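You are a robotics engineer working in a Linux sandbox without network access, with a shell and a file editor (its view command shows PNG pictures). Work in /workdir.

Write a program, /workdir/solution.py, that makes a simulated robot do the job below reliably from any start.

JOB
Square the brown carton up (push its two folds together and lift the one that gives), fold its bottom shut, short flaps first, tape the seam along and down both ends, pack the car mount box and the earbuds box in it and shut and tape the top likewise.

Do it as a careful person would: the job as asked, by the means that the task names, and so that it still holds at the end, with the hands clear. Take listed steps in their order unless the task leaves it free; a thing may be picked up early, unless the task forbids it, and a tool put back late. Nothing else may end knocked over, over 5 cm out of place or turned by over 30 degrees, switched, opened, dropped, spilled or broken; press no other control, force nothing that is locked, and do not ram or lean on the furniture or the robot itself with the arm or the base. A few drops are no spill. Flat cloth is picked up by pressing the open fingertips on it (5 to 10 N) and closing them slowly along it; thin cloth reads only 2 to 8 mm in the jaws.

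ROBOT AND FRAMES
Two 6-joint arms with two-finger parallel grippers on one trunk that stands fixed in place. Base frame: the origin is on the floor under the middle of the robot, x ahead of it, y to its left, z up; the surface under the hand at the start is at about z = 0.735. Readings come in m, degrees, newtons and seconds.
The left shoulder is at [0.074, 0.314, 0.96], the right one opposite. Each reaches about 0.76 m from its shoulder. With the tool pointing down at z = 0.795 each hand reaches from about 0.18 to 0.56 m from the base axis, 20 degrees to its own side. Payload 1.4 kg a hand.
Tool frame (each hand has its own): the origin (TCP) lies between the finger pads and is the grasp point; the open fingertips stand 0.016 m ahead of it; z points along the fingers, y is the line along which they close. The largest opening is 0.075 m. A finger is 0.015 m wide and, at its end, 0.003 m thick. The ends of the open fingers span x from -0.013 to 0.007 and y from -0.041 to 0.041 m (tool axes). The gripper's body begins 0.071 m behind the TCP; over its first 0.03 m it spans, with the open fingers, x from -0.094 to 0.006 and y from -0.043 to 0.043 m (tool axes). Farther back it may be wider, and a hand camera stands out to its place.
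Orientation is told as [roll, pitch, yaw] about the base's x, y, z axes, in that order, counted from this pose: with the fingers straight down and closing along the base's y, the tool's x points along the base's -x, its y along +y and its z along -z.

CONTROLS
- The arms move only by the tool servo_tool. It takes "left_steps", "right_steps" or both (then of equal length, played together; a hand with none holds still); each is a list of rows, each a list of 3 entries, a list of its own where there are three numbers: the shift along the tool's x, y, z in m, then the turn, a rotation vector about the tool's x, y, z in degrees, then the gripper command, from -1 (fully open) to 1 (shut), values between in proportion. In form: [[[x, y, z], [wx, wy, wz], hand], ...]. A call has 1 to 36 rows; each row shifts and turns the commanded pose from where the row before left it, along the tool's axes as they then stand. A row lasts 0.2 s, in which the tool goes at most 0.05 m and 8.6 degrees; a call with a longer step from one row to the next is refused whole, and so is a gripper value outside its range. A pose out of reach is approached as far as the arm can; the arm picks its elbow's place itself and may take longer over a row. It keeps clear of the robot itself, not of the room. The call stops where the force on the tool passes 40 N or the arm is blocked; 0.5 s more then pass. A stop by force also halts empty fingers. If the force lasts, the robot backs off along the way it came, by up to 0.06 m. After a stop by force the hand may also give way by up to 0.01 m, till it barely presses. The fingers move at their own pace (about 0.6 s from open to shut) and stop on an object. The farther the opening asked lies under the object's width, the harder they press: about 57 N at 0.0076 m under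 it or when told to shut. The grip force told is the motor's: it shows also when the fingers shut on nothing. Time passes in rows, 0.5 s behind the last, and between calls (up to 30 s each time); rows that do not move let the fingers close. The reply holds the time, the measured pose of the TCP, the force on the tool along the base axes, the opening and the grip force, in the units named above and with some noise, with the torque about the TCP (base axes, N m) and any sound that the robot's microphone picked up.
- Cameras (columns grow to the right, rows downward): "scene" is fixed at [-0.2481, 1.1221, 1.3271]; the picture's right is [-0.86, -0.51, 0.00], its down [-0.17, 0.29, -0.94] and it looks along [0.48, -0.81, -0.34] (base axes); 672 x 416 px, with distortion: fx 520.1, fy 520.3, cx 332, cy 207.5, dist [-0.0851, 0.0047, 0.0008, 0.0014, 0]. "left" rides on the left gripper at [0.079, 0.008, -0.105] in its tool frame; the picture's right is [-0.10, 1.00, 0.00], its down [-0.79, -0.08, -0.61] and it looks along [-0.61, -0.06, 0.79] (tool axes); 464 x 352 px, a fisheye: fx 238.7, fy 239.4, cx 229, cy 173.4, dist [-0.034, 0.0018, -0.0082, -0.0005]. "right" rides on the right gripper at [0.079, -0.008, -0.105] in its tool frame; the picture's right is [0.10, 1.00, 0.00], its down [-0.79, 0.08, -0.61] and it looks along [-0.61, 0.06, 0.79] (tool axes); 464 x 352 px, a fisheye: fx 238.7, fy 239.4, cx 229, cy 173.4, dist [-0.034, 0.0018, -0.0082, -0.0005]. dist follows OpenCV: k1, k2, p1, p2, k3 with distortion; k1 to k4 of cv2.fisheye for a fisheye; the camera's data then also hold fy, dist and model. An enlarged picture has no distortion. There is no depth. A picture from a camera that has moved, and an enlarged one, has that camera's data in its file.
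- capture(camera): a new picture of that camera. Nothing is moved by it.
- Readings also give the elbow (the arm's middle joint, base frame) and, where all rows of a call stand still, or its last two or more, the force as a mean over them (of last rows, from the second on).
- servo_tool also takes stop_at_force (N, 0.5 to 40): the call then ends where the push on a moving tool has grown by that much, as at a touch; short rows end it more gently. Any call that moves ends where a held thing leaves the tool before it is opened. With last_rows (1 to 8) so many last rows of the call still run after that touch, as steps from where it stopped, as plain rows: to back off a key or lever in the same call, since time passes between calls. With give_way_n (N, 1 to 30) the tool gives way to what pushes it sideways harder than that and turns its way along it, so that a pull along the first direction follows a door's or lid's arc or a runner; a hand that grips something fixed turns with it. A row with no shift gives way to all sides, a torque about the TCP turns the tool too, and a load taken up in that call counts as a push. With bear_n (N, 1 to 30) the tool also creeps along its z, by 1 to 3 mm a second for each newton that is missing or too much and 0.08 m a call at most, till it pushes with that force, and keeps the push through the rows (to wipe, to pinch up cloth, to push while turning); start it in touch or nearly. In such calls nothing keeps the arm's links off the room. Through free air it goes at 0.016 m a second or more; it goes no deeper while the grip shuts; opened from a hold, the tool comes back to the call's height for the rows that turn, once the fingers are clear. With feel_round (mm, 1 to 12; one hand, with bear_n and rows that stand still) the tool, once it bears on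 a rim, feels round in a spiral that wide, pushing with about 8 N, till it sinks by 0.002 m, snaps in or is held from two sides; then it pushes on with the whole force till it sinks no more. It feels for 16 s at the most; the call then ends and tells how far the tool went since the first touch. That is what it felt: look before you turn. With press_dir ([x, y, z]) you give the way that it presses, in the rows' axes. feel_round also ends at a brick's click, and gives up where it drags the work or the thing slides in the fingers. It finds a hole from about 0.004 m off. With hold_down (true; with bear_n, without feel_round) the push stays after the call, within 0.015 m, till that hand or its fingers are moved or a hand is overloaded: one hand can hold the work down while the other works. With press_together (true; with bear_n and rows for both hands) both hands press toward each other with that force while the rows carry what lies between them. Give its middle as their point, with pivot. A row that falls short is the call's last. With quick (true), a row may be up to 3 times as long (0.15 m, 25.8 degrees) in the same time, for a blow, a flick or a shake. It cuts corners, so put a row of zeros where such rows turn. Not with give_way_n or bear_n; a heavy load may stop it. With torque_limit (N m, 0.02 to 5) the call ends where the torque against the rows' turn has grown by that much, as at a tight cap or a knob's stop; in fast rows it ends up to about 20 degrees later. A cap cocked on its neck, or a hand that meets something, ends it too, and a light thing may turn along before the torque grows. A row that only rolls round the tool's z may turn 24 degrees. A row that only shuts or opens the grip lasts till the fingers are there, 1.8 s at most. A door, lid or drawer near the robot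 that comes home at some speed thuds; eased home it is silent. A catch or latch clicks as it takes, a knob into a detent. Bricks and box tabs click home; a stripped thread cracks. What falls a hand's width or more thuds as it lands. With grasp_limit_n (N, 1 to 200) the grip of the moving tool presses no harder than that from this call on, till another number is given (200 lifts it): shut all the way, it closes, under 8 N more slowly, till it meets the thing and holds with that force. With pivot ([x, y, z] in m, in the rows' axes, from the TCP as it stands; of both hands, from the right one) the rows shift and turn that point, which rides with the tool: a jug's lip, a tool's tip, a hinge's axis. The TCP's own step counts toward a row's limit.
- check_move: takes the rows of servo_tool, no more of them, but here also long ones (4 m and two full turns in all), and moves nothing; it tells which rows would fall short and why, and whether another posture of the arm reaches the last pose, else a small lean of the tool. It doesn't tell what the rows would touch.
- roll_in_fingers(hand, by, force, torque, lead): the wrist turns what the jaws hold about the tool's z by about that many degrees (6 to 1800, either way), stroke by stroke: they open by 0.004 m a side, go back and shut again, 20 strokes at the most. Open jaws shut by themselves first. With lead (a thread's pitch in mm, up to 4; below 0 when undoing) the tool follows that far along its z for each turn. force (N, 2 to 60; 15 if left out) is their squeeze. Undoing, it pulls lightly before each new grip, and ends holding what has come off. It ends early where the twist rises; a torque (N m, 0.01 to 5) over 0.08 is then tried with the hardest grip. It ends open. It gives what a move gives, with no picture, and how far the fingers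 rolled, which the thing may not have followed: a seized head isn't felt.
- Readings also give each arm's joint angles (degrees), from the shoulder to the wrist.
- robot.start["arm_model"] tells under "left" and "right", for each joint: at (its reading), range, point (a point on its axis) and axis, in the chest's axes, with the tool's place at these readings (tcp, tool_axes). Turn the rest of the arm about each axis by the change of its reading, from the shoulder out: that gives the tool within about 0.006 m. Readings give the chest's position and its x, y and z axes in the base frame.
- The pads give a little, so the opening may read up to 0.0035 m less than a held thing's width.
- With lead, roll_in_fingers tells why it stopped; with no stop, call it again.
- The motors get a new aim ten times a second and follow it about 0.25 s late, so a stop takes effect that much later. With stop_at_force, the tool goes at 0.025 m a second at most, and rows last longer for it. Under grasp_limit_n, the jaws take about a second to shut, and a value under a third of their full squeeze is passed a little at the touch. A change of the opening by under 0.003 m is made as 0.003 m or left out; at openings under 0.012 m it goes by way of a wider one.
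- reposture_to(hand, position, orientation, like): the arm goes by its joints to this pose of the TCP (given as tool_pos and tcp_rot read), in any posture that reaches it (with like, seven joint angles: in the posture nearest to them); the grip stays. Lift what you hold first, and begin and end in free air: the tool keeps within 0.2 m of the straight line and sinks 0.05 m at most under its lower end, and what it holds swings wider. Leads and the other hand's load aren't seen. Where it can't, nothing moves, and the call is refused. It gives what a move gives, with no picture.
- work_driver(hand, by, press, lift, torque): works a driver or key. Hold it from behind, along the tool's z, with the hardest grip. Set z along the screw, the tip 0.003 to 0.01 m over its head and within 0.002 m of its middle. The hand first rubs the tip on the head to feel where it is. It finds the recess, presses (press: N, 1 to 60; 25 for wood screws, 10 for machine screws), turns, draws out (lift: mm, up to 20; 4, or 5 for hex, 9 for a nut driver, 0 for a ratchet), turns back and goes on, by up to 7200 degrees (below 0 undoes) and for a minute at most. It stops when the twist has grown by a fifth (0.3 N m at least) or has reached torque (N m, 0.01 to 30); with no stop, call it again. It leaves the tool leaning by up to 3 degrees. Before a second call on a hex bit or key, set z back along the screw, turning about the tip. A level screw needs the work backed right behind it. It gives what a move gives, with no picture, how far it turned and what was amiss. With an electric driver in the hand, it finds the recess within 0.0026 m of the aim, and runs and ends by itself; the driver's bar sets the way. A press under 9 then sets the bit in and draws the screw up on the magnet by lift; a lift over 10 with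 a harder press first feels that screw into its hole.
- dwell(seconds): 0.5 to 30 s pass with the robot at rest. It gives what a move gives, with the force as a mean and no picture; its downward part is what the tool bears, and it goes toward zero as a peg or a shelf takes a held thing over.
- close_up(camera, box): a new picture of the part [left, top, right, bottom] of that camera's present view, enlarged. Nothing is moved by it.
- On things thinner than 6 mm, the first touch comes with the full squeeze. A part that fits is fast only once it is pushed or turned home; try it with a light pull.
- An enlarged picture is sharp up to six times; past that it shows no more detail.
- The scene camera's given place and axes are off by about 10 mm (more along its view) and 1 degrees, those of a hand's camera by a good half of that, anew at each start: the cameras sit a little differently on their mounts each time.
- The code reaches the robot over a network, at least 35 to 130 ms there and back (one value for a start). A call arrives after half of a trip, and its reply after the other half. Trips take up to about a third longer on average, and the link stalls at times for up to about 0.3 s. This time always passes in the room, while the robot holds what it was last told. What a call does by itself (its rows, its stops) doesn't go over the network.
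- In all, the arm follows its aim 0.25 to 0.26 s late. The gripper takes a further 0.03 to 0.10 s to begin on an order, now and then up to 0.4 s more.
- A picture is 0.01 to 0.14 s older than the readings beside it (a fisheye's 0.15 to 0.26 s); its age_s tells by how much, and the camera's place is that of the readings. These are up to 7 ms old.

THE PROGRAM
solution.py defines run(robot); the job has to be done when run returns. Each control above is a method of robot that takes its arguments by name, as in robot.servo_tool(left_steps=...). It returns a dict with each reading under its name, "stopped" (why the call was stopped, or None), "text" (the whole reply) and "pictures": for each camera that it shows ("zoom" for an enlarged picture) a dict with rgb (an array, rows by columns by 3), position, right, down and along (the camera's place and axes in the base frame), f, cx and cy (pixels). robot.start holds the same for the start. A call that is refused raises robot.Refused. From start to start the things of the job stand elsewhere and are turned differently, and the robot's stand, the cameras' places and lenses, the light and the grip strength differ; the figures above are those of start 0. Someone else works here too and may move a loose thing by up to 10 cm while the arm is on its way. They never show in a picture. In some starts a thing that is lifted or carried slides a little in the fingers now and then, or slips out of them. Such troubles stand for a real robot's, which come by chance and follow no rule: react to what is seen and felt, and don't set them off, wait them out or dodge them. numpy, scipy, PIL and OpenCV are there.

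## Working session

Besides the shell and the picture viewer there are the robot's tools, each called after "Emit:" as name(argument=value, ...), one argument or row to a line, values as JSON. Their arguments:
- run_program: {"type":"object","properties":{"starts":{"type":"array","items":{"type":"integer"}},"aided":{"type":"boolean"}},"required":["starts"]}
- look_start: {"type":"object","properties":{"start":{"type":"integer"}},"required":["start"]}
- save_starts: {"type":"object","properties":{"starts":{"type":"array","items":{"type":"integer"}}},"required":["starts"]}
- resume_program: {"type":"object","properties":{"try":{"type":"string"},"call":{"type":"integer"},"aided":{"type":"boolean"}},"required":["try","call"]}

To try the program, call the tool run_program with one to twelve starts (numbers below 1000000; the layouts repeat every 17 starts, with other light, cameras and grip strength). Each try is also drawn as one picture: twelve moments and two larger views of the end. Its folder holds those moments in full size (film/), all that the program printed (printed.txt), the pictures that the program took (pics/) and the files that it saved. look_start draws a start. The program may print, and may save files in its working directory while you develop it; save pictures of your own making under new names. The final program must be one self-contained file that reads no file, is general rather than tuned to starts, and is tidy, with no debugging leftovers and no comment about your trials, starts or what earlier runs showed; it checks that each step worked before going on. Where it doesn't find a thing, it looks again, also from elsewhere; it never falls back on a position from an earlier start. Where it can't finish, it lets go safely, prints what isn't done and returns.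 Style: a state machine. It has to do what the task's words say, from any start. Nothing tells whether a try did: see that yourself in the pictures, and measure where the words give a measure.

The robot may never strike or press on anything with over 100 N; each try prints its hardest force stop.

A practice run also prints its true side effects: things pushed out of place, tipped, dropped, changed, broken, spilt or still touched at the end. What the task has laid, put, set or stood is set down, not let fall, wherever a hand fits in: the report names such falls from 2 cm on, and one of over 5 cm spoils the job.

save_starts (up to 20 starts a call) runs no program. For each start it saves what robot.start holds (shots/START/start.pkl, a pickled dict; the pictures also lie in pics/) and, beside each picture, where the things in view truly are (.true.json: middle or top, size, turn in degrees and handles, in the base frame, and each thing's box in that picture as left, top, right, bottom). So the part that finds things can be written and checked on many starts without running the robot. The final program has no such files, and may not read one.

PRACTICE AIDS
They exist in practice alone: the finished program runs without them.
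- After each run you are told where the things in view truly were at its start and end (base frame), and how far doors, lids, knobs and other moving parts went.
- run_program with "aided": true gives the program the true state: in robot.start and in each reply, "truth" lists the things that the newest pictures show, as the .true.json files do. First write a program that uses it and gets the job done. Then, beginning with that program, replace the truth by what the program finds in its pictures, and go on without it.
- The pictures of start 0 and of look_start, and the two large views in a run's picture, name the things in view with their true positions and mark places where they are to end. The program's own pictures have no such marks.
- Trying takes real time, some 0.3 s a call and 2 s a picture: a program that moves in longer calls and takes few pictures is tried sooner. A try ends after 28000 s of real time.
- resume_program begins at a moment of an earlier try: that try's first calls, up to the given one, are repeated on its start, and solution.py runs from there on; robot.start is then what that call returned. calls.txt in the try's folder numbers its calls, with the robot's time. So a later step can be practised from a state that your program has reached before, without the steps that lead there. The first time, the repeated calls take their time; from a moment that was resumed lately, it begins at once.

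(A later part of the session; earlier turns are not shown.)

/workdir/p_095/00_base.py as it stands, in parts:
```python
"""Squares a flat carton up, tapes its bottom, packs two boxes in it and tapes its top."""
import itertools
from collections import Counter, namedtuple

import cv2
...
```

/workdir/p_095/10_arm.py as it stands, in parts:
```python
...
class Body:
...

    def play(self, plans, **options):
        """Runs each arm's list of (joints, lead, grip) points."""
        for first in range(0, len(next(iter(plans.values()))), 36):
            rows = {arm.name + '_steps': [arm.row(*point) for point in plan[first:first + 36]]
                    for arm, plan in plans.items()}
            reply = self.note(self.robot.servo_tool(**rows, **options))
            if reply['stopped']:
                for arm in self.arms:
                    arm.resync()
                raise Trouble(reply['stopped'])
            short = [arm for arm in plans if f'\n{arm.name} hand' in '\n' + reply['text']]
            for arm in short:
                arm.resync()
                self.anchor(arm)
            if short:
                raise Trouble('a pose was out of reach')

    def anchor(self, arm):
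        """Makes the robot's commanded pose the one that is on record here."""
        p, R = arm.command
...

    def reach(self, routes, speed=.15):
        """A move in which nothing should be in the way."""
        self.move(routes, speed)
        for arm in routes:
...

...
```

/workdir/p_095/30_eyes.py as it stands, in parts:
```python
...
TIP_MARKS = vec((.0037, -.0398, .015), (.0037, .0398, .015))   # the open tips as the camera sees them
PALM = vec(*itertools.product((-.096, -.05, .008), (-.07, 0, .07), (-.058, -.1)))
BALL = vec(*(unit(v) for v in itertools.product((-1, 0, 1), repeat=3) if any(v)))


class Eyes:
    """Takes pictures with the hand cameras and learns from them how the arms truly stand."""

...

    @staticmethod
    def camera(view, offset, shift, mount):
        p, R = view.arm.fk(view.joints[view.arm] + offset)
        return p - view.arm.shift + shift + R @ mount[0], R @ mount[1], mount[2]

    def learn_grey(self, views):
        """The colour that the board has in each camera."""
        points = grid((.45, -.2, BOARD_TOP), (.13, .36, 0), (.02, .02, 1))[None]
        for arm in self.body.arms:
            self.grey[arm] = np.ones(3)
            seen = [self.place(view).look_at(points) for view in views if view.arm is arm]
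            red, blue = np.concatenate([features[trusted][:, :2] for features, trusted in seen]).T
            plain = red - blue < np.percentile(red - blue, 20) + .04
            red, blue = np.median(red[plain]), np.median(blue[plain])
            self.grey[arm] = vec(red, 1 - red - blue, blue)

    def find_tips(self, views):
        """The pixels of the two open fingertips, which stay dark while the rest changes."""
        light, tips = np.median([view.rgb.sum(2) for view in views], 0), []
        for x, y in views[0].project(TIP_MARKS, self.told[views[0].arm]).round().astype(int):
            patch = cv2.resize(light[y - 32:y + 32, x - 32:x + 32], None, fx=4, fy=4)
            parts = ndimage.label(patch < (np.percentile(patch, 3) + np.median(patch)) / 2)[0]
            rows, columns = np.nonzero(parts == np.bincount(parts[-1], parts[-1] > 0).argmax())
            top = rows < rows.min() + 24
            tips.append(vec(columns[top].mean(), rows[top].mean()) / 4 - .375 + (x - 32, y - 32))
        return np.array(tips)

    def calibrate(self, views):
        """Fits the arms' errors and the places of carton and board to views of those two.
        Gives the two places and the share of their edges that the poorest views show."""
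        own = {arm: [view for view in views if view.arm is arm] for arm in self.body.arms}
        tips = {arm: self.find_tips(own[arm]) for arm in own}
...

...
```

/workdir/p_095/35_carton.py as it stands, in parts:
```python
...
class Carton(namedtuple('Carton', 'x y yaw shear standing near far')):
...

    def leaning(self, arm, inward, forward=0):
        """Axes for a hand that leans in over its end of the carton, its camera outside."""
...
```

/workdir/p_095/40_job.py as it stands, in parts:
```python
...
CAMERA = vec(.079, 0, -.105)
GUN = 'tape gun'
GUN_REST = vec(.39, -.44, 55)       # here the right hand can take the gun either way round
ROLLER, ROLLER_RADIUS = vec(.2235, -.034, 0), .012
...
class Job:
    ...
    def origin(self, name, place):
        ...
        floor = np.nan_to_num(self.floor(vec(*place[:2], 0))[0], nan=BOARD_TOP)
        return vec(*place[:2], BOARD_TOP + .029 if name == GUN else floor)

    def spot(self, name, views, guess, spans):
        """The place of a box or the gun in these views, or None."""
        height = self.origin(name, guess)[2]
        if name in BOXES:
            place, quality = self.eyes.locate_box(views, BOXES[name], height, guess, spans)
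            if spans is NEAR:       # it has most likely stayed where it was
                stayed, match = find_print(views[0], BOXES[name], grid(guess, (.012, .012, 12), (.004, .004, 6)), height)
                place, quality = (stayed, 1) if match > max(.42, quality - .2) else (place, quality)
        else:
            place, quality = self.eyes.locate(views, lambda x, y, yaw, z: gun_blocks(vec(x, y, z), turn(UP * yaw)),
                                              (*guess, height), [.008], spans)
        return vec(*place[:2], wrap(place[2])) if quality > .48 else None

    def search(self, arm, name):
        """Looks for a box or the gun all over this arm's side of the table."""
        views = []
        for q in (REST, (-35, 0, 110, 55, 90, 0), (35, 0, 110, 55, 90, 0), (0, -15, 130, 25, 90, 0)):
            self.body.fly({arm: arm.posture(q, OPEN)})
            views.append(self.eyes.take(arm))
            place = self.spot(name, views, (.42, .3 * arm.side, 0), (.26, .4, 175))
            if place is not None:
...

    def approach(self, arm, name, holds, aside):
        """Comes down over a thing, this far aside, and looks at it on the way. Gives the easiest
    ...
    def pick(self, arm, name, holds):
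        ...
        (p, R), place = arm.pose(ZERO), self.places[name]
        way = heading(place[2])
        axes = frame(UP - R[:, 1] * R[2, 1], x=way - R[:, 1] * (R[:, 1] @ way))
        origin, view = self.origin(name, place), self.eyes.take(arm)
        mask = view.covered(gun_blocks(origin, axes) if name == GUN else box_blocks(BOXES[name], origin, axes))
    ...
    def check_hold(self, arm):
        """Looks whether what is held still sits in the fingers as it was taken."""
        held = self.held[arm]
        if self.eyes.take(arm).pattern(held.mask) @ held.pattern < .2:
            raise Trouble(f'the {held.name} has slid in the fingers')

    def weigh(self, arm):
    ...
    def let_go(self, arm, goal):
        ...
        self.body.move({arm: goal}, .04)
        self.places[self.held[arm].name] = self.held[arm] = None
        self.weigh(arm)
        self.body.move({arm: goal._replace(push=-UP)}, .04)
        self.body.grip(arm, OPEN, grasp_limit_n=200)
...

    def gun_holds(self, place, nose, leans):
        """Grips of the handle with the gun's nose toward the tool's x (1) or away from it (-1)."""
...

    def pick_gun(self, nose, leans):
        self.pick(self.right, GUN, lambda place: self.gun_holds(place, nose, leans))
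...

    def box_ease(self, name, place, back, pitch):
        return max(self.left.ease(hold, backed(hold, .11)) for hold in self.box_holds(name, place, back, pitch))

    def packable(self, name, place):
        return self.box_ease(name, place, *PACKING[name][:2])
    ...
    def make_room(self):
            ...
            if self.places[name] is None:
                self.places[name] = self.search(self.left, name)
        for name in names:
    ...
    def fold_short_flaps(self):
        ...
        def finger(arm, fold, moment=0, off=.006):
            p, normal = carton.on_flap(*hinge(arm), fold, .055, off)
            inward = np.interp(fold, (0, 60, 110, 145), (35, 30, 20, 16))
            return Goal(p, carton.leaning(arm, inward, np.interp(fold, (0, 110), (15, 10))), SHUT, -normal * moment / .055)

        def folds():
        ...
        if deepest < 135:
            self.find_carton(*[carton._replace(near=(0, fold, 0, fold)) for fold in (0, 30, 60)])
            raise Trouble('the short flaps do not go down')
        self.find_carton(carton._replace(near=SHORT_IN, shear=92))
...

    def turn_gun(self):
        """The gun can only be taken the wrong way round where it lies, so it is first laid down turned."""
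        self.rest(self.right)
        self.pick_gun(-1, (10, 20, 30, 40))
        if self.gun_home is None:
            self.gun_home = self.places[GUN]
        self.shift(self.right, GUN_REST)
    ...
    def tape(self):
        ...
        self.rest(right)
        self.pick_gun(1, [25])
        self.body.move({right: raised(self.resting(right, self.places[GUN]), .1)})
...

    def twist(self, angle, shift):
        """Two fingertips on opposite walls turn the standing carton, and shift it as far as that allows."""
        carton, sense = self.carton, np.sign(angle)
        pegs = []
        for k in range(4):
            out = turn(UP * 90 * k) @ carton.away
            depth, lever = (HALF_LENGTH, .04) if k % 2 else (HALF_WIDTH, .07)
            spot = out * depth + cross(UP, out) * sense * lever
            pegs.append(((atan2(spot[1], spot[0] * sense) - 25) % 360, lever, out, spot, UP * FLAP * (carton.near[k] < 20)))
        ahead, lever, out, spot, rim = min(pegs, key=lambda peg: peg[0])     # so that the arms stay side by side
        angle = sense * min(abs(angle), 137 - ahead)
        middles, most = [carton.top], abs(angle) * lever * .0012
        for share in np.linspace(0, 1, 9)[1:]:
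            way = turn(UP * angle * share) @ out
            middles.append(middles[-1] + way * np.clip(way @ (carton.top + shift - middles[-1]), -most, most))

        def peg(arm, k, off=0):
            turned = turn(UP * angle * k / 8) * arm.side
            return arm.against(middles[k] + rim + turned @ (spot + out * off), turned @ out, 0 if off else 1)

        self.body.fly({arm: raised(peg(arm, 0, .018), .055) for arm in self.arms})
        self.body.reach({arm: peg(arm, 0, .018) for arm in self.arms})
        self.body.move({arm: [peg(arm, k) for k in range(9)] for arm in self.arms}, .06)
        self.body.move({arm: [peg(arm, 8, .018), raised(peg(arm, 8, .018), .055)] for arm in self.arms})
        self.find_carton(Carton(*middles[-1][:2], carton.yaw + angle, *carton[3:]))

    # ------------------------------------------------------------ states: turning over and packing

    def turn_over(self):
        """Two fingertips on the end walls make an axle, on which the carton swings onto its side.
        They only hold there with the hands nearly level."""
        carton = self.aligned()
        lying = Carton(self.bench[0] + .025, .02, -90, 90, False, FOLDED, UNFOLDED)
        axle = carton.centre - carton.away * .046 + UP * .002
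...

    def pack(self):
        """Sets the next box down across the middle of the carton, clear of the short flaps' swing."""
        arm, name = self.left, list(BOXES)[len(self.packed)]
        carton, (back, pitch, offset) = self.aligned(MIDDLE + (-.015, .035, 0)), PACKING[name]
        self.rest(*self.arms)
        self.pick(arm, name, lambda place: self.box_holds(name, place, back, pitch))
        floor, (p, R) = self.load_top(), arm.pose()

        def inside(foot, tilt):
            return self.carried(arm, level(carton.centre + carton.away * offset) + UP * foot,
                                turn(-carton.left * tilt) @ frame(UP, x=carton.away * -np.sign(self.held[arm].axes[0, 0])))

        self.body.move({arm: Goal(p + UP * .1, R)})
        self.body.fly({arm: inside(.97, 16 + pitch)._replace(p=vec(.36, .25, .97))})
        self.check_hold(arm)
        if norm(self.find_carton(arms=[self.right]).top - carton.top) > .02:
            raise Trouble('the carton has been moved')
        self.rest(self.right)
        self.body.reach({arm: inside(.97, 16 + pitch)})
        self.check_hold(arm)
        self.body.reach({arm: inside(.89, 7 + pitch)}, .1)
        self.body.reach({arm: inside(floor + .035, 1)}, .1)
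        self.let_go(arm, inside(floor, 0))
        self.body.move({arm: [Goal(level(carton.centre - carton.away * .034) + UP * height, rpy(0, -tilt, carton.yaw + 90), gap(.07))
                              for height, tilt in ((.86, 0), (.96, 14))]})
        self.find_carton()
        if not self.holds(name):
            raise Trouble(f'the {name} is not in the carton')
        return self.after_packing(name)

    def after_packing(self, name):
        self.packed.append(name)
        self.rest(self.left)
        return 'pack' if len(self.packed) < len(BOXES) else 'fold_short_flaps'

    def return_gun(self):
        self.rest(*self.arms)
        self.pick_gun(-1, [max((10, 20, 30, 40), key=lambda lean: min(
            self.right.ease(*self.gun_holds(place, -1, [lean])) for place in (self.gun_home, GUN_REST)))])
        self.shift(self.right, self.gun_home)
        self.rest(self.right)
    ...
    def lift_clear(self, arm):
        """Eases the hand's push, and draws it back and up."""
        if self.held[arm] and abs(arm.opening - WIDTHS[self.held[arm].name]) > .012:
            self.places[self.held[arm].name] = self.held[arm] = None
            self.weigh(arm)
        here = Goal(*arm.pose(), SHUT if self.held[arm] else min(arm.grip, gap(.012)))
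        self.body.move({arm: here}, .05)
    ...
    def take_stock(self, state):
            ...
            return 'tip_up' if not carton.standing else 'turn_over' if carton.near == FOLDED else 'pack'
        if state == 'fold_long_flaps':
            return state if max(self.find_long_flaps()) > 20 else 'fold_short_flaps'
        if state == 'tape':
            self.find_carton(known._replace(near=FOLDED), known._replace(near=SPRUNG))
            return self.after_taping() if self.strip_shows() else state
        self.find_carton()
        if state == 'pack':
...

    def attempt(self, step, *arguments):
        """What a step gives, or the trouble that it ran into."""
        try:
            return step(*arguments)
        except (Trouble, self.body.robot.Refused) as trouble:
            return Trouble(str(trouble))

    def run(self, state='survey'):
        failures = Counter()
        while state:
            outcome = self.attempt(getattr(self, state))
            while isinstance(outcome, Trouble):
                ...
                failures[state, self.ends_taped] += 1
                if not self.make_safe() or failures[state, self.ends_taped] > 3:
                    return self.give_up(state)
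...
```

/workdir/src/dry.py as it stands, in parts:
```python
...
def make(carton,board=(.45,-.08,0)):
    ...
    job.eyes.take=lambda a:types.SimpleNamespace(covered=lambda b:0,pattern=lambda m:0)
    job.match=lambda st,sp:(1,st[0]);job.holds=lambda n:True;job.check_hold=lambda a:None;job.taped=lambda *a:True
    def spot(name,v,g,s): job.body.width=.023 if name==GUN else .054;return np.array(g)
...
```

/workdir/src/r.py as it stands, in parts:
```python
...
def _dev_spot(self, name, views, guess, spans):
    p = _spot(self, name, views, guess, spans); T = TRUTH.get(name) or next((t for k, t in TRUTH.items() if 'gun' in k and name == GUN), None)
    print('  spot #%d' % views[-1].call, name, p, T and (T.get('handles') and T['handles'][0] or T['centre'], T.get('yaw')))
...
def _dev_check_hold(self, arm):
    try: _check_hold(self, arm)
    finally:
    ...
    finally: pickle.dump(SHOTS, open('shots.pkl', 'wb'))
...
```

View /workdir/v/a.png

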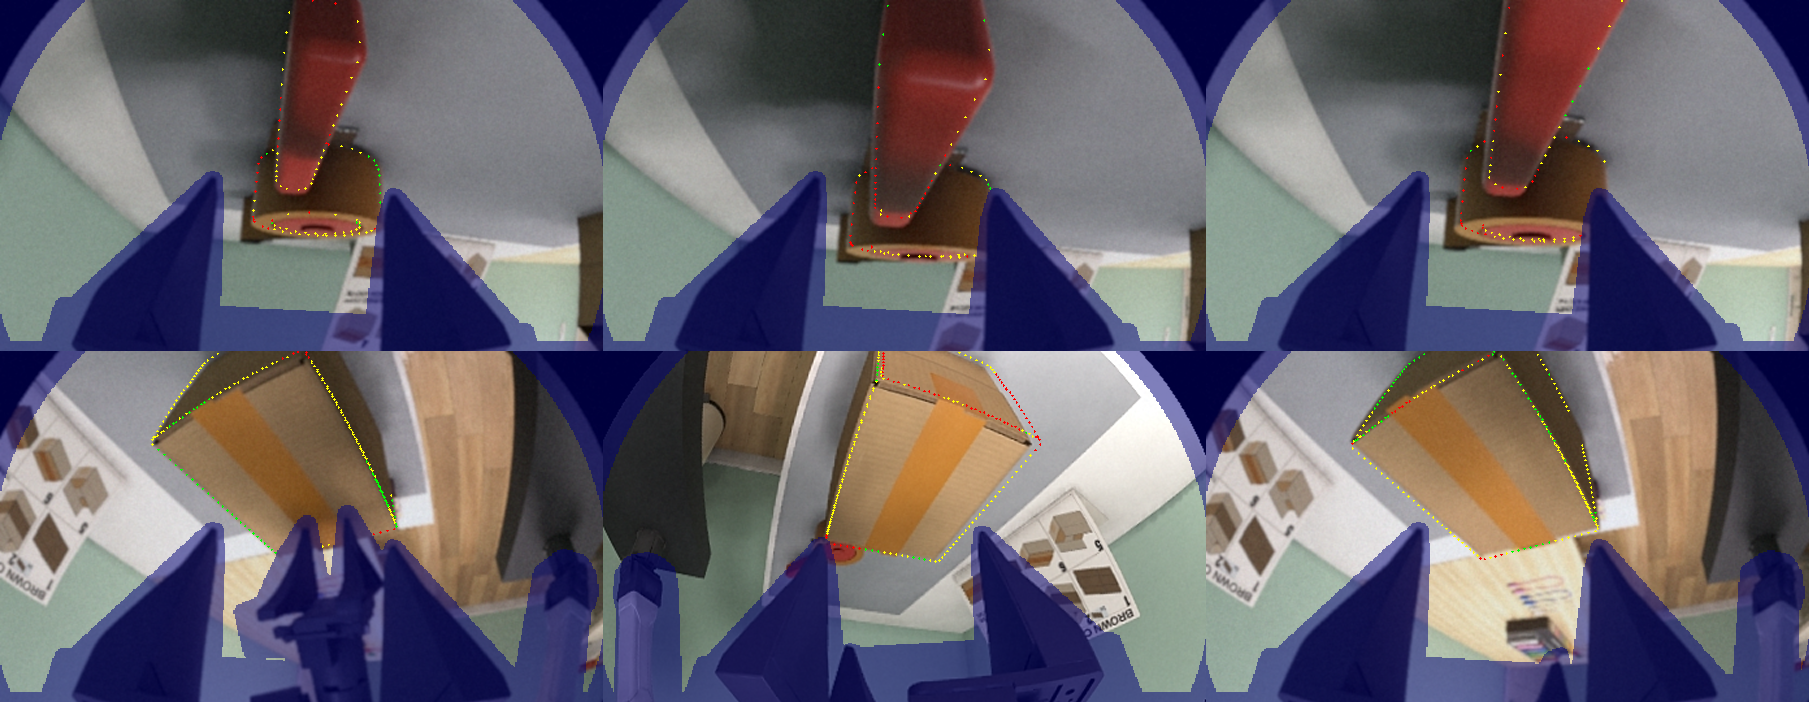

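```bash
cd /workdir; cat > /tmp/t6.py <<'E'
exec(open('src/vt.py').read())
job,V=load('095_start30',290)
ims=[]
for cs,g in (((293,),(.44,0,-85,90)),((288,289),(.44,0,-85,90)),((338,339),(.44,-.003,-85,90))):
    vs=[V[c] for c in cs]; poses=[(v.eye,v.axes,v.zoom) for v in vs]
    b=lambda x: Carton(*x,True,FOLDED,UNFOLDED).blocks()
    x,f=fit(vs,b,lambda x:poses,g,[.02,.02,12,8],(13,9,6,4,4)); print(cs,x,support(f))
    ims+=[draw(v,b(x),1.3,4,rows=270) for v in vs]
    if len(cs)==1:
        x,f=fit(vs,b,lambda x:poses,(.425,.003,-93,90),[.02,.02,12,8],(4,4)); print(cs,x,support(f)); ims.append(draw(vs[0],b(x),1.3,4,rows=270))
print({k:(t.get('now'),t['centre']) for k,t in V[289].truth.items() if 'flap' in k or 'wall' in k})
mont(ims,3)
E
timeout 400 python3 /tmp/t6.py; grep "see #2[5-9]" runs/095_start30/log.txt | sed 's/.*wall/wall/'
```

```text
(293,) [  0.441   0.003 -84.235  89.552] (np.float64(0.8118279569892473), np.float64(79.8))
(293,) [  0.424   0.003 -93.694  90.176] (np.float64(0.5285714285714286), np.float64(21.199999999999996))
(288, 289) [  0.438   0.004 -83.43   90.2  ] (np.float64(0.5857142857142857), np.float64(68.2))
(338, 339) [  0.438  -0.003 -84.261  89.818] (np.float64(0.6994949494949495), np.float64(121.8))
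{'left bottom flap': (101.0, [0.451, -0.072, 0.907]), 'back bottom flap': (90.5, [0.405, 0.0, 0.918]), 'right bottom flap': (101.1, [0.435, 0.076, 0.907]), 'front bottom flap': (90.7, [0.482, 0.003, 0.918]), 'left wall': (88.2, [0.453, -0.11, 0.867]), 'right wall': (88.2, [0.433, 0.113, 0.867]), 'back wall': (91.8, [0.366, -0.003, 0.867]), 'left top flap': (1.1, [0.453, -0.109, 0.783]), 'right top flap': (0.0, [0.433, 0.113, 0.783]), 'back top flap': (0.5, [0.367, -0.003, 0.779]), 'front top flap': (0.6, [0.519, 0.007, 0.779])}
wall 88 {'kb': 91, 'fb': 91, 'lb': 102, 'lt': 1, 'rb': 102}
wall 88 {'kb': 91, 'fb': 91, 'lb': 101, 'lt': 1, 'rb': 101}
wall 88 {'kb': 91, 'fb': 91, 'lb': 101, 'lt': 1, 'rb': 101}
wall 88 {'kb': 91, 'fb': 91, 'lb': 101, 'lt': 1, 'rb': 101}
wall 88 {'kb': 90, 'fb': 91, 'lb': 101, 'lt': 1, 'rb': 101}
wall 88 {'kb': 90, 'fb': 91, 'lb': 101, 'lt': 1, 'rb': 101}
wall 88 {'kb': 90, 'kt': -1, 'fb': 91, 'ft': 2, 'lb': 101, 'lt': 1, 'rb': 101}
```

View /workdir/v/a.png

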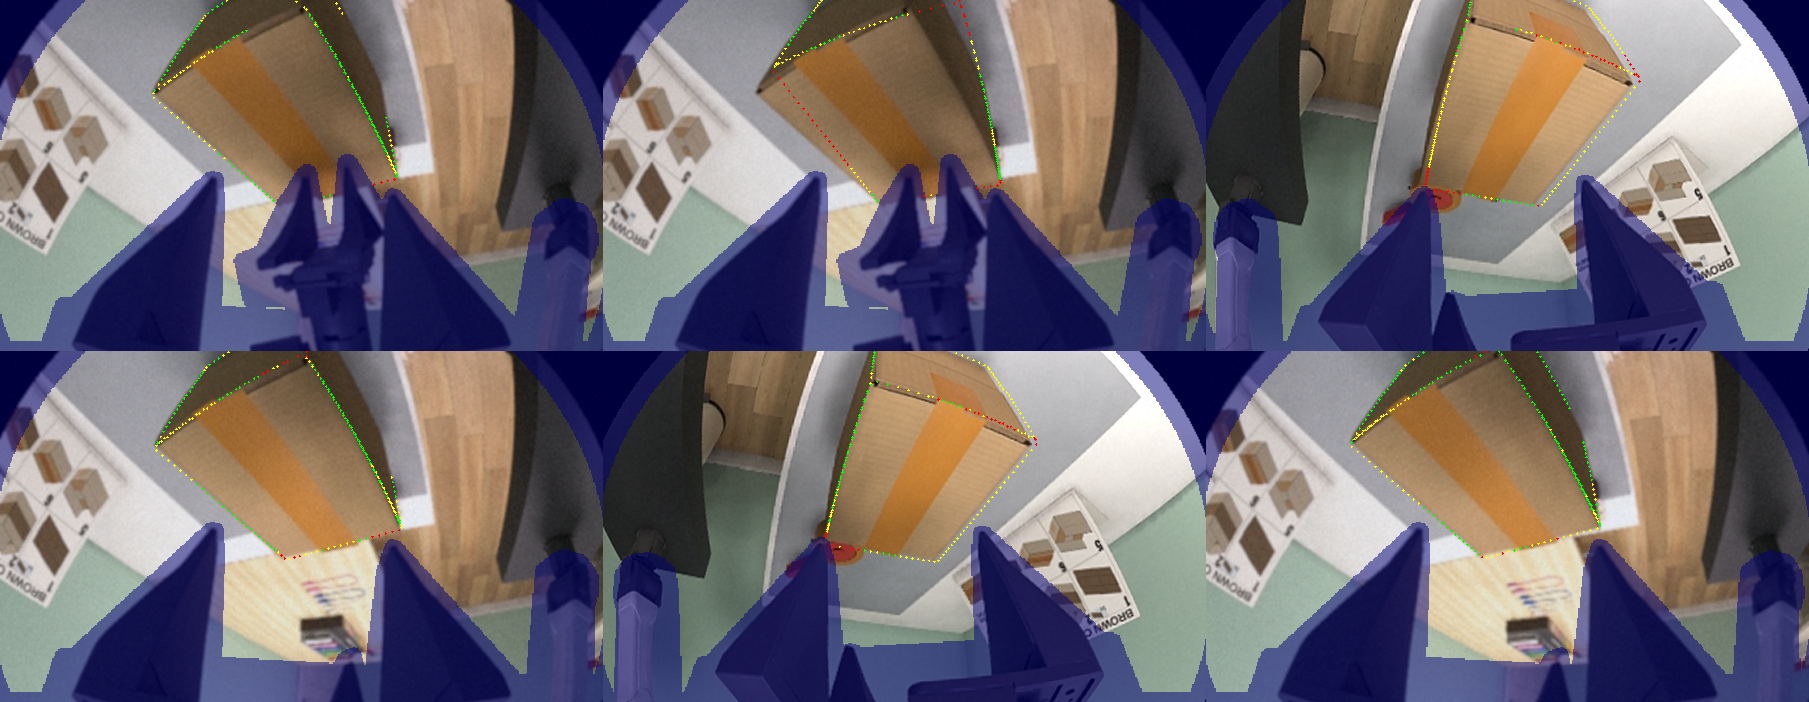

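```bash
cd /workdir; cat > /tmp/e1.py <<'E'
exec(open('/workdir/src/sub.py').read())
sub('b','import itertools\n','import itertools\nimport re\n')
method('play','''
    def play(self, plans, **options):
        """Runs each arm's list of (joints, lead, grip) points."""
        for first in range(0, len(next(iter(plans.values()))), 36):
            steps = {arm: [(arm.row(*point), arm.command) for point in plan[first:first + 36]]
                     for arm, plan in plans.items()}
            reply = self.note(self.robot.servo_tool(
                **{arm.name + '_steps': [row for row, _ in rows] for arm, rows in steps.items()}, **options))
            if reply['stopped']:
                for arm in self.arms:
                    arm.resync()
                raise Trouble(reply['stopped'])
            short = re.search(r'hand out of reach.*?row (\\d+)', reply['text'])
            if short:       # that row was the last for both arms
                for arm, rows in steps.items():
                    arm.resync()
                    arm.command = rows[int(short[1]) - 1][1]
                raise Trouble('a pose was out of reach')
''','/workdir/p/10_arm.py')
sub('a','''    def reach(self, routes, speed=.15):
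        """A move in which nothing should be in the way."""
        self.move(routes, speed)''','''    def reach(self, routes, speed=.15, by_joints=False):
        """A move in which nothing should be in the way."""
        self.move(routes, speed, by_joints)''')
# vision
sub('e',"PALM = vec(*itertools.product((-.096, -.05, .008), (-.07, 0, .07), (-.058, -.1)))","PALM = grid((-.044, 0, -.079), (.052, .07, .021), (.013, .014, .042))")
s=open('/workdir/p/30_eyes.py').read(); i=s.index('    @staticmethod\n    def locate(views')
open('/workdir/p/30_eyes.py','w').write(s[:i]+'''    @staticmethod
    def settle(views, build, guess, spread):
        """Fits the thing build(x, y, yaw, ...) from this guess."""
        poses = [(view.eye, view.axes, view.zoom) for view in views]
        near = max(1, .3 / min(norm(view.eye - block.centre) for view in views for block in build(*guess)))
        x, found = fit(views, lambda x: build(*x), lambda x: poses, guess, [.02, .02, 12, *spread],
                       np.int32(vec(13, 9, 6, 4, 4) * near))
        if coloured(views, build(0, 0, 0, *x[3:]), x[None, :3])[0] <= 0:
            return Match(-np.inf, 0, x)
        return Match(*support(found, 2.5 * near)[::-1], x)

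    def locate(self, views, build, guess, spread, spans):
        """Finds such a thing up to `spans` from the guess. Gives its numbers and the share of its
        edges that the views show."""
        def better(best, seed):
            return max(best, self.settle(views, build, np.r_[seed, guess[3:]], spread), key=lambda match: match.weight)

        places = grid(guess[:3], spans, (.01, .01, 10))
        score = coloured(views, build(0, 0, 0, *guess[3:]), places)
        best, seed = Match(0, 0, vec(*guess)), guess[:3]
        for count in range(40):
            best = better(best, seed)
            if best.share > (.88 if count < 12 else .55):
                break
            score[(abs(places - seed) < (.025, .025, 25)).all(1)] = -9
            seed = places[score.argmax()]
        for seed in grid(best.x[:3], *[(.015, .015, 8)] * 2):      # one edge may have been taken for the next
            if .4 < best.share < .75:
                best = better(best, seed)
        return best.x, best.share
''')
sub('e','class Eyes:',"Match = namedtuple('Match', 'weight share x')\n\n\nclass Eyes:")
sub('e',"repeat=3) if any(v)))\n\n\nMatch","repeat=3) if any(v)))\n\nMatch")
# carton
sub('c','''    def leaning(self''','''    def distance(self, points):
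        """How near the points come to the standing carton and its flaps."""
        along, across, up = ((points - self.top) @ vec(self.left, self.away, UP).T).T
        beyond = np.c_[abs(along) - HALF_LENGTH, abs(across) - HALF_WIDTH, up - FLAP * cos(self.near[0])]
        return np.linalg.norm(np.maximum(beyond, 0), axis=1).min()

    def leaning(self''')
# job
sub('j',"GUN = 'tape gun'\n","GUN, UPENDED_GUN = 'tape gun', 'tape gun on its roll'\nSTANCES = {GUN: np.eye(3), UPENDED_GUN: turn(-Y * 20.5) @ turn(-X * 90)}\n")
sub('j',"return vec(*place[:2], BOARD_TOP + .029 if name == GUN else floor)","return vec(*place[:2], floor if name in BOXES else BOARD_TOP + .029)")
method('spot','''
    def spot(self, name, views, guess, spans):
        """The place of a box or the gun in these views, or None. Looked for near its last place,
        it has most likely stayed there."""
        def gun(x, y, yaw, z):
            return gun_blocks(vec(x, y, z), turn(UP * yaw) @ STANCES[name])

        height = self.origin(name, guess)[2]
        if name in BOXES:
            place, quality = self.eyes.locate_box(views, BOXES[name], height, guess, spans)
            stayed, match = find_print(views[0], BOXES[name], grid(guess, (.012, .012, 12), (.004, .004, 6)), height)
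        else:
            place, quality = self.eyes.locate(views, gun, (*guess, height), [.008], spans)
            _, match, stayed = self.eyes.settle(views, gun, (*guess, height), [.008])
        if spans is NEAR and match > max(.4, quality - .2):
            place = stayed
        elif quality < (.48 if name in BOXES else .6):
            return None
        return vec(*place[:2], wrap(place[2]))
''')
method('search','''
    def search(self, arm, *names):
        """Looks all over this arm's side of the table for any of these things. Names the one found."""
        views = []
        for q in (REST, (-35, 0, 110, 55, 90, 0), (35, 0, 110, 55, 90, 0), (0, -15, 130, 25, 90, 0)):
            self.body.fly({arm: arm.posture(q, OPEN)})
            views.append(self.eyes.take(arm))
            for name in names:
                self.places[name] = self.spot(name, views, (.42, .3 * arm.side, 0), (.26, .4, 175))
                if self.places[name] is not None:
                    return name
        raise Trouble(f'the {names[0]} is not found')
''')
method('approach','''
    def ease(self, arm, *holds):
        """The arm's ease in coming down to these holds; less where the hand comes near the carton."""
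        goals = [backed(hold, distance) for hold in holds for distance in (0, .11)]
        points = np.concatenate([goal.p + (np.r_[HAND, PALM] - goal.at) @ goal.R.T for goal in goals])
        return min(arm.ease(*goals), self.carton.distance(points) * 600 - 6 if self.carton.standing else np.inf)

    def approach(self, arm, name, holds, aside):
        """Comes down over a thing, this far aside, and looks at it on the way. Gives the easiest
        of holds(place), or None if the thing is not where it was."""
        def easiest():
            now = arm.pose()[1]
            hold = max(holds(self.places[name]), key=lambda goal: self.ease(arm, goal) + 6 * (norm(rotvec(goal.R @ now.T)) < 45))
            if self.ease(arm, hold) < -5.5:
                raise Trouble(f'the {name} cannot be taken where it is')
            return hold

        if self.places[name] is None:
            self.search(arm, name)
        for height in (.11, .07, .038):
            place, hold = self.places[name], easiest()
            self.body.reach({arm: backed(hold._replace(p=hold.p + hold.R[:, 0] * aside), height)}, .25, height == .11)
            seen = self.places[name] = self.spot(name, [self.eyes.take(arm)], place, NEAR)
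            if not alike(seen, place, .018, 12):
                self.body.move({arm: backed(hold, .11)})
                return None
        return easiest()
''')
sub('j','''        way = heading(place[2])
        axes = frame(UP - R[:, 1] * R[2, 1], x=way - R[:, 1] * (R[:, 1] @ way))
''','''        axes = R @ hold.R.T @ turn(UP * place[2])
''')
method('gun_holds','''
    def gun_hold(self, place, nose, lean, tilt=0):
        """A grip of the handle with the gun's nose toward the tool's x (1) or away from it (-1).
        The hand leans along the handle and tilts across it."""
        axes = turn(UP * place[2])
        return Goal(self.origin(GUN, place) + axes @ vec(.03, 0, 0),
                    axes @ turn(X * tilt) @ np.diag([nose, -nose, -1]) @ turn(Y * lean * nose), OPEN, at=ZERO)
''')
method('pick_gun','''
    def pick_gun(self, *grip):
        self.pick(self.right, GUN, lambda place: [self.gun_hold(place, *grip)])

    def move_gun(self, target):
        """Lays the gun down elsewhere, in the grip that is easiest at both places. Gives where it lay."""
        def merit(grip):
            ease = self.ease(arm, *[self.gun_hold(place, *grip) for place in (self.places[GUN], target)])
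            return min(ease, 0) - abs(grip[2]) / 12, ease

        arm = self.right
        self.rest(*self.arms)
        if self.places[GUN] is None and self.search(arm, GUN, UPENDED_GUN) == UPENDED_GUN:
            self.tip_gun_over()
        self.pick_gun(*max(itertools.product((-1, 1), (10, 20, 30, 40), (0, 12, -12, 24, -24)), key=merit))
        if self.gun_home is None:
            self.gun_home = self.places[GUN]
        self.shift(arm, target)
        self.rest(arm)

    def tip_gun_over(self):
        """A gun that has slipped out of the hand may stand on its roll. A fingertip lays it on its side."""
        arm, place = self.right, self.places.pop(UPENDED_GUN)
        spot, face = self.origin(GUN, place) + heading(place[2]) * .106 + UP * .055, heading(place[2] + 90)
        before, after = arm.pointing(spot + face * .048), arm.pointing(spot - face * .025)
        self.body.fly({arm: arm.above(before, .1)})
        self.body.reach({arm: before})
        self.body.move({arm: after}, .04)
        self.body.move({arm: arm.above(before, .1)})
        self.search(arm, GUN)
''')
sub('j','Lays the gun down elsewhere, in the grip that is easiest at both places. Gives where it lay.','Lays the gun down elsewhere, in the grip that is easiest at both places.')
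method('box_ease','''
    def box_ease(self, name, place, back, pitch):
        return max(self.ease(self.left, hold) for hold in self.box_holds(name, place, back, pitch))
''')
sub('j',"                self.places[name] = self.search(self.left, name)","                self.search(self.left, name)")
method('turn_gun','''
    def turn_gun(self):
        """The gun can only be taken the wrong way round where it lies, so it is first laid down turned."""
        self.move_gun(GUN_REST)
        return 'tape'
''')
sub('j',"self.pick_gun(1, [25])","self.pick_gun(1, 25)")
method('return_gun','''
    def return_gun(self):
        self.move_gun(self.gun_home)
        return None
''')
# short flaps
sub('j','''            p, normal = carton.on_flap(*hinge(arm), fold, .055, off)
            inward = np.interp(fold, (0, 60, 110, 145), (35, 30, 20, 16))
            return Goal(p, carton.leaning(arm, inward, np.interp(fold, (0, 110), (15, 10))), SHUT, -normal * moment / .055)
''','''            """Coming out again, the hands keep further apart."""
            radius, spread = (.045, 5) if fold and not moment else (.05, 0)
            p, normal = carton.on_flap(*hinge(arm), fold, radius, off)
            inward = np.interp(fold, (0, 60, 110, 128, 143), (35, 30, 24, 22, 19)) + spread
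            return Goal(p, carton.leaning(arm, inward, np.interp(fold, (0, 110), (15, 10))), SHUT, -normal * moment / radius)
''')
sub('j','''            self.find_carton(*[carton._replace(near=(0, fold, 0, fold)) for fold in (0, 30, 60)])
''','')
sub('j','''        if state == 'fold_long_flaps':
''','''        if state == 'fold_short_flaps':
            self.find_carton(*[known._replace(near=(0, one, 0, other)) for one, other in itertools.product((97, 50, 0), repeat=2)])
            return state
        if state == 'fold_long_flaps':
''')
sub('j','''        if state == 'tape':
            self.find_carton(''','''        if state == 'tape':
            if not alike(self.places[GUN], GUN_REST, .028, 18):
                self.move_gun(GUN_REST)
            self.find_carton(''')
sub('j','''        if self.held[arm] and abs(arm.opening - WIDTHS[self.held[arm].name]) > .012:
            self.places[self.held[arm].name] = self.held[arm] = None
            self.weigh(arm)
''','')
method('attempt','''
    def attempt(self, step, *arguments):
        """What a step gives, or the trouble that it ran into."""
        try:
            return step(*arguments)
        except (Trouble, self.body.robot.Refused) as trouble:
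            for arm in self.arms:
                if self.held[arm] and arm.opening < WIDTHS[self.held[arm].name] - .012:
                    self.lose(arm)
            return Trouble(str(trouble))
''')
sub('j','''        self.places[self.held[arm].name] = self.held[arm] = None
        self.weigh(arm)
        self.body.move({arm: goal._replace(push=-UP)}''','''        self.lose(arm)
        self.body.move({arm: goal._replace(push=-UP)}''')
method('carried','''
    def lose(self, arm):
        """The hand no longer bears its thing, which has to be seen before its place is known."""
        self.places[self.held[arm].name] = self.held[arm] = None
        self.weigh(arm)
''',before='carried')
sub('j','failures[state, self.ends_taped] > 3','failures[state, self.ends_taped] > 5')
method('twist','''
    def twist(self, angle, shift):
        """Two fingertips on opposite walls turn the standing carton, and shift it as far as that allows."""
        carton, sense, choices = self.carton, np.sign(angle), []
        for wall in range(4):
            out = turn(UP * 90 * wall) @ carton.away
            depth, lever = (HALF_LENGTH, .04) if wall % 2 else (HALF_WIDTH, .07)
            spot = out * depth + cross(UP, out) * sense * lever
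            room = 137 - (atan2(spot[1], spot[0] * sense) - 25) % 360       # for the arms to stay side by side
            if room > 15:
                stages, end = self.pegs(sense * min(abs(angle), room), shift, spot + UP * FLAP * (carton.near[wall] < 20), out, lever)
                choices.append((min(-2, *(arm.ease(stage[arm]) for stage in stages for arm in self.arms)), room, stages, end))
        _, _, (before, *stages, after), end = max(choices, key=lambda choice: choice[:2])
        self.body.fly({arm: raised(goal, .055) for arm, goal in before.items()})
        self.body.reach(before)
        self.body.move(in_turn(*stages), .06)
        self.body.move({arm: [goal, raised(goal, .055)] for arm, goal in after.items()})
        self.find_carton(end)

    def pegs(self, angle, shift, spot, out, lever):
        """The stages of a twist with the left fingertip at this spot of a wall's rim, and the carton after it."""
        def stage(k, off=0):
            turned = turn(UP * angle * k / 8)
            return {arm: arm.against(middles[k] + UP * spot[2] + turned @ level(spot + out * off) * arm.side,
                                     turned @ out * arm.side, 0 if off else 1) for arm in self.arms}

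        carton = self.carton
        middles, most = [carton.top], abs(angle) * lever * .0012
        for share in np.linspace(0, 1, 9)[1:]:
            way = turn(UP * angle * share) @ out
            middles.append(middles[-1] + way * np.clip(way @ (carton.top + shift - middles[-1]), -most, most))
        return [stage(0, .018), *map(stage, range(9)), stage(8, .018)], Carton(*middles[-1][:2], carton.yaw + angle, *carton[3:])
''')
sub('j','''        """Looks whether what is held still sits in the fingers as it was taken."""
        held = self.held[arm]
        if self.eyes.take(arm).pattern(held.mask) @ held.pattern < .2:
            raise Trouble(f'the {held.name} has slid in the fingers')
''','''        """Looks whether what is held still sits in the fingers as it was taken. Gives the view past it."""
        held, view = self.held[arm], self.eyes.take(arm)
        if view.pattern(held.mask) @ held.pattern < .2:
            raise Trouble(f'the {held.name} has slid in the fingers')
        view.hidden |= cv2.dilate(np.uint8(held.mask), np.ones((9, 9), np.uint8))
        return view
''')
method('pack','''
    def pack(self):
        """Sets the next box down across the middle of the carton, clear of the short flaps' swing."""
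        arm, name = self.left, list(BOXES)[len(self.packed)]
        back, pitch, offset = PACKING[name]
        self.aligned(MIDDLE + (-.015, .035, 0))
        self.rest(*self.arms)
        self.park(name)
        self.pick(arm, name, lambda place: self.box_holds(name, place, back, pitch))
        floor, (p, R) = self.load_top(), arm.pose()

        def inside(foot, tilt, offset=offset):
            carton = self.carton
            return self.carried(arm, level(carton.centre + carton.away * offset) + UP * foot,
                                turn(-carton.left * tilt) @ frame(UP, x=carton.away * -np.sign(self.held[arm].axes[0, 0])))

        self.body.move({arm: Goal(p + UP * .1, R)})
        self.body.fly({arm: inside(.97, 16 + pitch)._replace(p=vec(.36, .25, .97))})
        self.check_hold(arm)
        self.body.reach({arm: inside(.97, 16 + pitch, 0)})
        self.views = [self.check_hold(arm)]
        quality, carton = self.match([self.carton], NEAR)
        if quality < .55 or not alike(vec(*carton[:3]), self.carton[:3], .03, 10):
            raise Trouble('the carton is not under the box')
        self.carton = carton
        self.body.reach({arm: [inside(.96, 15 + pitch, .006), inside(.9, 8 + pitch, .004)]}, .1)
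        self.body.reach({arm: [inside(.85, 5 + pitch / 2), inside(floor + .035, 1)]}, .1)
        self.let_go(arm, inside(floor, 0))
        self.body.move({arm: [Goal(level(carton.centre - carton.away * .034) + UP * height, rpy(0, -tilt, carton.yaw + 90), gap(.07))
                              for height, tilt in ((.86, 0), (.96, 14))]})
        packed = self.holds(name)
        self.find_carton()
        if not packed:
            raise Trouble(f'the {name} is not in the carton')
        return self.after_packing(name)
''')
sub('../src/r.py','''    try: _check_hold(self, arm)''','''    try: return _check_hold(self, arm)''')
sub('../src/r.py',"if 'gun' in k and name == GUN)","if 'gun' in k and name not in BOXES)")
sub('../src/dry.py',"job.check_hold=lambda a:None","job.check_hold=lambda a:None")
E
python3 /tmp/e1.py; cat > /tmp/d1.py <<'E'
exec(open('/workdir/src/dry.py').read())
table('fold_short_flaps',UNFOLDED)
table('fold_short_flaps',UNFOLDED,FOLDED)
table('pack',UNFOLDED,FOLDED,xs=(.38,.41,.44),ys=(-.03,0,.04,.08))
table('spin',FOLDED)
table('fold_short_flaps',UNFOLDED,xs=(.48,.51),ys=(-.04,0,.04))
E
timeout 500 python3 /tmp/d1.py
```

```text
fold_short_flaps ys (-0.08, -0.04, 0, 0.04, 0.08)
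 x 0.370  -10 r twist:749                -9 r twist:750                -5 r twist:749                -4 r twist:749                 0 r twist:749             
 x 0.400  -12 r twist:749                13 r look:58                  13 l look:58                  13 l look:58                   2 r twist:749             
 x 0.430  -12 r twist:749                10 l look:58                  11 l look:58                  10 r look:58                   2 r twist:749             
 x 0.460  -12 r twist:749                 8 r look:58                  16 l look:58                   8 l look:58                   1 r twist:749             
fold_short_flaps ys (-0.08, -0.04, 0, 0.04, 0.08)
 x 0.370   13 l look:58                  20 r look:58                  22 r look:58                  16 r twist:749                14 r twist:749             
 x 0.400   13 l look:58                  20 r look:58                  22 l look:58                  20 l look:58                  13 r twist:749             
 x 0.430   16 r twist:749                20 r look:58                  21 l look:58                  20 l look:58                  12 r twist:750             
 x 0.460   11 r twist:749                18 r look:58                  19 l look:58                  18 l look:58                   9 r look:58               
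pack ys (-0.03, 0, 0.04, 0.08)
 x 0.380    7 l pack:824                 12 l pack:818                 16 l pack:818                 13 r look:58               
 x 0.410    3 l pack:818                  9 l pack:818                 14 l pack:818                 12 r look:58               
T the left hand does not reach [ 0.45 -0.03  0.96]  x 0.440  -14 l pack:824                  5 l pack:824                 12 l pack:818                 11 r look:58               
spin ys (-0.08, -0.04, 0, 0.04, 0.08)
 x 0.370   12 r look:58                  12 l look:58                  13 l look:58                  12 l look:58                  12 l look:58               
 x 0.400   10 l look:58                  11 l look:58                  12 l look:58                  13 l look:58                  13 l look:58               
 x 0.430    8 r look:58                   8 r look:58                  12 l look:58                  12 l twist:749                12 l look:58               
 x 0.460   10 l look:58                   8 l look:58                  10 l look:58                  11 l twist:749                11 r look:58               
fold_short_flaps ys (-0.04, 0, 0.04)
 x 0.480   -4 r twist:749                -1 r twist:749                 1 r twist:749             
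 x 0.510   -6 r twist:750                -4 r twist:749                -4 r twist:749             
```

```bash
cd /workdir; python3 - <<'E'
exec(open('/workdir/src/sub.py').read())
sub('j','self.aligned(MIDDLE + (-.015, .035, 0))','self.aligned(MIDDLE + (-.02, .05, 0))')
E
cat > /tmp/d2.py <<'E'
exec(open('/workdir/src/dry.py').read())
for hx,hy,yaw in ((.44,-.477,84),(.425,-.45,85),(.5,-.527,96),(.4,-.35,90),(.55,-.45,70),(.35,-.5,120)):
    job=make(Carton(.43,0,-90,90,True,FOLDED,UNFOLDED))
    job.places[UPENDED_GUN]=vec(hx,hy,yaw); job.search=lambda *a:None
    w=worst(job,'tip_gun_over'); print((hx,hy,yaw),'tip',w[:3],end=' ')
    p=vec(hx,hy,0)+heading(yaw-90)*.057
    job.places[GUN]=vec(p[0],p[1],yaw-20.5)
    pg=job.pick_gun
    job.pick_gun=lambda *g:(print('grip',g,end=' '),pg(*g))
    print(worst(job,'turn_gun')[:4])
for home in ((.297,-.706,11),(.447,-.621,11),(.444,-.477,10),(.388,-.463,9),(.33,-.63,9)):
    job=make(Carton(.43,0,-90,90,True,FOLDED,UNFOLDED),(.45,home[1]+.38,0)); job.places[GUN]=vec(*home); job.gun_home=None
    pg=job.pick_gun
    job.pick_gun=lambda *g:(print('grip',g,end=' '),pg(*g))
    print(home,worst(job,'turn_gun')[:3],worst(job,'return_gun')[:3])
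E
timeout 500 python3 /tmp/d2.py
```

```text
(0.44, -0.477, 84) tip (np.float64(30.73386062547135), 'r', 'tip_gun_over:294') grip (1, 10, 0) (np.float64(15.783093381344997), 'r', 'approach:183', array([ 0.502, -0.473,  0.878]))
(0.425, -0.45, 85) tip (np.float64(29.185481581622923), 'r', 'tip_gun_over:294') grip (1, 10, 0) (np.float64(18.0), 'l', 'rest:301', array([0.332, 0.3  , 0.974]))
(0.5, -0.527, 96) tip (np.float64(37.06513834115435), 'r', 'tip_gun_over:294') grip (-1, 10, -12) (np.float64(18.0), 'l', 'rest:301', array([0.332, 0.3  , 0.974]))
(0.4, -0.35, 90) tip (np.float64(30.33283165882733), 'r', 'tip_gun_over:295') grip (-1, 20, 0) (np.float64(18.0), 'l', 'rest:301', array([0.332, 0.3  , 0.974]))
(0.55, -0.45, 70) tip (np.float64(47.59199819119419), 'r', 'tip_gun_over:294') grip (1, 30, 0) (np.float64(0.9504999740777897), 'r', 'approach:183', array([ 0.587, -0.489,  0.865]))
(0.35, -0.5, 120) tip (np.float64(20.81116222983338), 'r', 'tip_gun_over:295') grip (1, 10, 0) (np.float64(18.0), 'l', 'rest:301', array([0.332, 0.3  , 0.974]))
grip (-1, 10, 0) grip (-1, 10, 0) (0.297, -0.706, 11) (np.float64(17.011781598020406), 'r', 'approach:183') (np.float64(17.011781598020434), 'r', 'put:248')
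grip (-1, 30, 0) grip (-1, 30, 0) (0.447, -0.621, 11) (np.float64(18.0), 'l', 'rest:301') (np.float64(18.0), 'l', 'rest:301')
grip (-1, 20, 0) grip (-1, 20, 0) (0.444, -0.477, 10) (np.float64(18.0), 'l', 'rest:301') (np.float64(18.0), 'l', 'rest:301')
grip (-1, 20, 0) grip (-1, 20, 0) (0.388, -0.463, 9) (np.float64(18.0), 'l', 'rest:301') (np.float64(18.0), 'l', 'rest:301')
grip (-1, 20, 0) grip (-1, 20, 0) (0.33, -0.63, 9) (np.float64(18.0), 'l', 'rest:301') (np.float64(18.0), 'l', 'rest:301')
```

```bash
cd /workdir; python3 - <<'E'
exec(open('/workdir/src/sub.py').read())
sub('j','''less where the hand comes near the carton."""''','''less where the hand comes near the board or the carton."""''')
sub('j','''        return min(arm.ease(*goals), self.carton.distance(points) * 600 - 6 if self.carton.standing else np.inf)
''','''        room = min(points[:, 2].min() - BOARD_TOP, self.carton.distance(points) if self.carton.standing else np.inf)
        return min(arm.ease(*goals), (room - .01) * 600)
''')
E
timeout 300 python3 /tmp/d2.py | cut -c1-150
HALT=0 ./mk.sh none
```

```text
(0.44, -0.477, 84) tip (np.float64(30.73386062547135), 'r', 'tip_gun_over:295') grip (1, 10, 0) (np.float64(15.783093381344997), 'r', 'approach:184', 
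(0.425, -0.45, 85) tip (np.float64(29.185481581622923), 'r', 'tip_gun_over:295') grip (1, 10, 0) (np.float64(18.0), 'l', 'rest:302', array([0.332, 0.3
(0.5, -0.527, 96) tip (np.float64(37.06513834115435), 'r', 'tip_gun_over:295') grip (-1, 10, -12) (np.float64(18.0), 'l', 'rest:302', array([0.332, 0.
(0.4, -0.35, 90) tip (np.float64(30.33283165882733), 'r', 'tip_gun_over:296') grip (-1, 20, 0) (np.float64(18.0), 'l', 'rest:302', array([0.332, 0.3  
(0.55, -0.45, 70) tip (np.float64(47.59199819119419), 'r', 'tip_gun_over:295') grip (1, 30, 0) (np.float64(0.9504999740777897), 'r', 'approach:184', a
(0.35, -0.5, 120) tip (np.float64(20.81116222983338), 'r', 'tip_gun_over:296') grip (1, 10, 0) (np.float64(18.0), 'l', 'rest:302', array([0.332, 0.3  
grip (-1, 10, 0) grip (-1, 10, 0) (0.297, -0.706, 11) (np.float64(17.011781598020406), 'r', 'approach:184') (np.float64(17.011781598020434), 'r', 'put
grip (-1, 30, 0) grip (-1, 30, 0) (0.447, -0.621, 11) (np.float64(18.0), 'l', 'rest:302') (np.float64(18.0), 'l', 'rest:302')
grip (-1, 20, 0) grip (-1, 20, 0) (0.444, -0.477, 10) (np.float64(18.0), 'l', 'rest:302') (np.float64(18.0), 'l', 'rest:302')
grip (-1, 20, 0) grip (-1, 20, 0) (0.388, -0.463, 9) (np.float64(18.0), 'l', 'rest:302') (np.float64(18.0), 'l', 'rest:302')
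grip (-1, 20, 0) grip (-1, 20, 0) (0.33, -0.63, 9) (np.float64(18.0), 'l', 'rest:302') (np.float64(18.0), 'l', 'rest:302')
```

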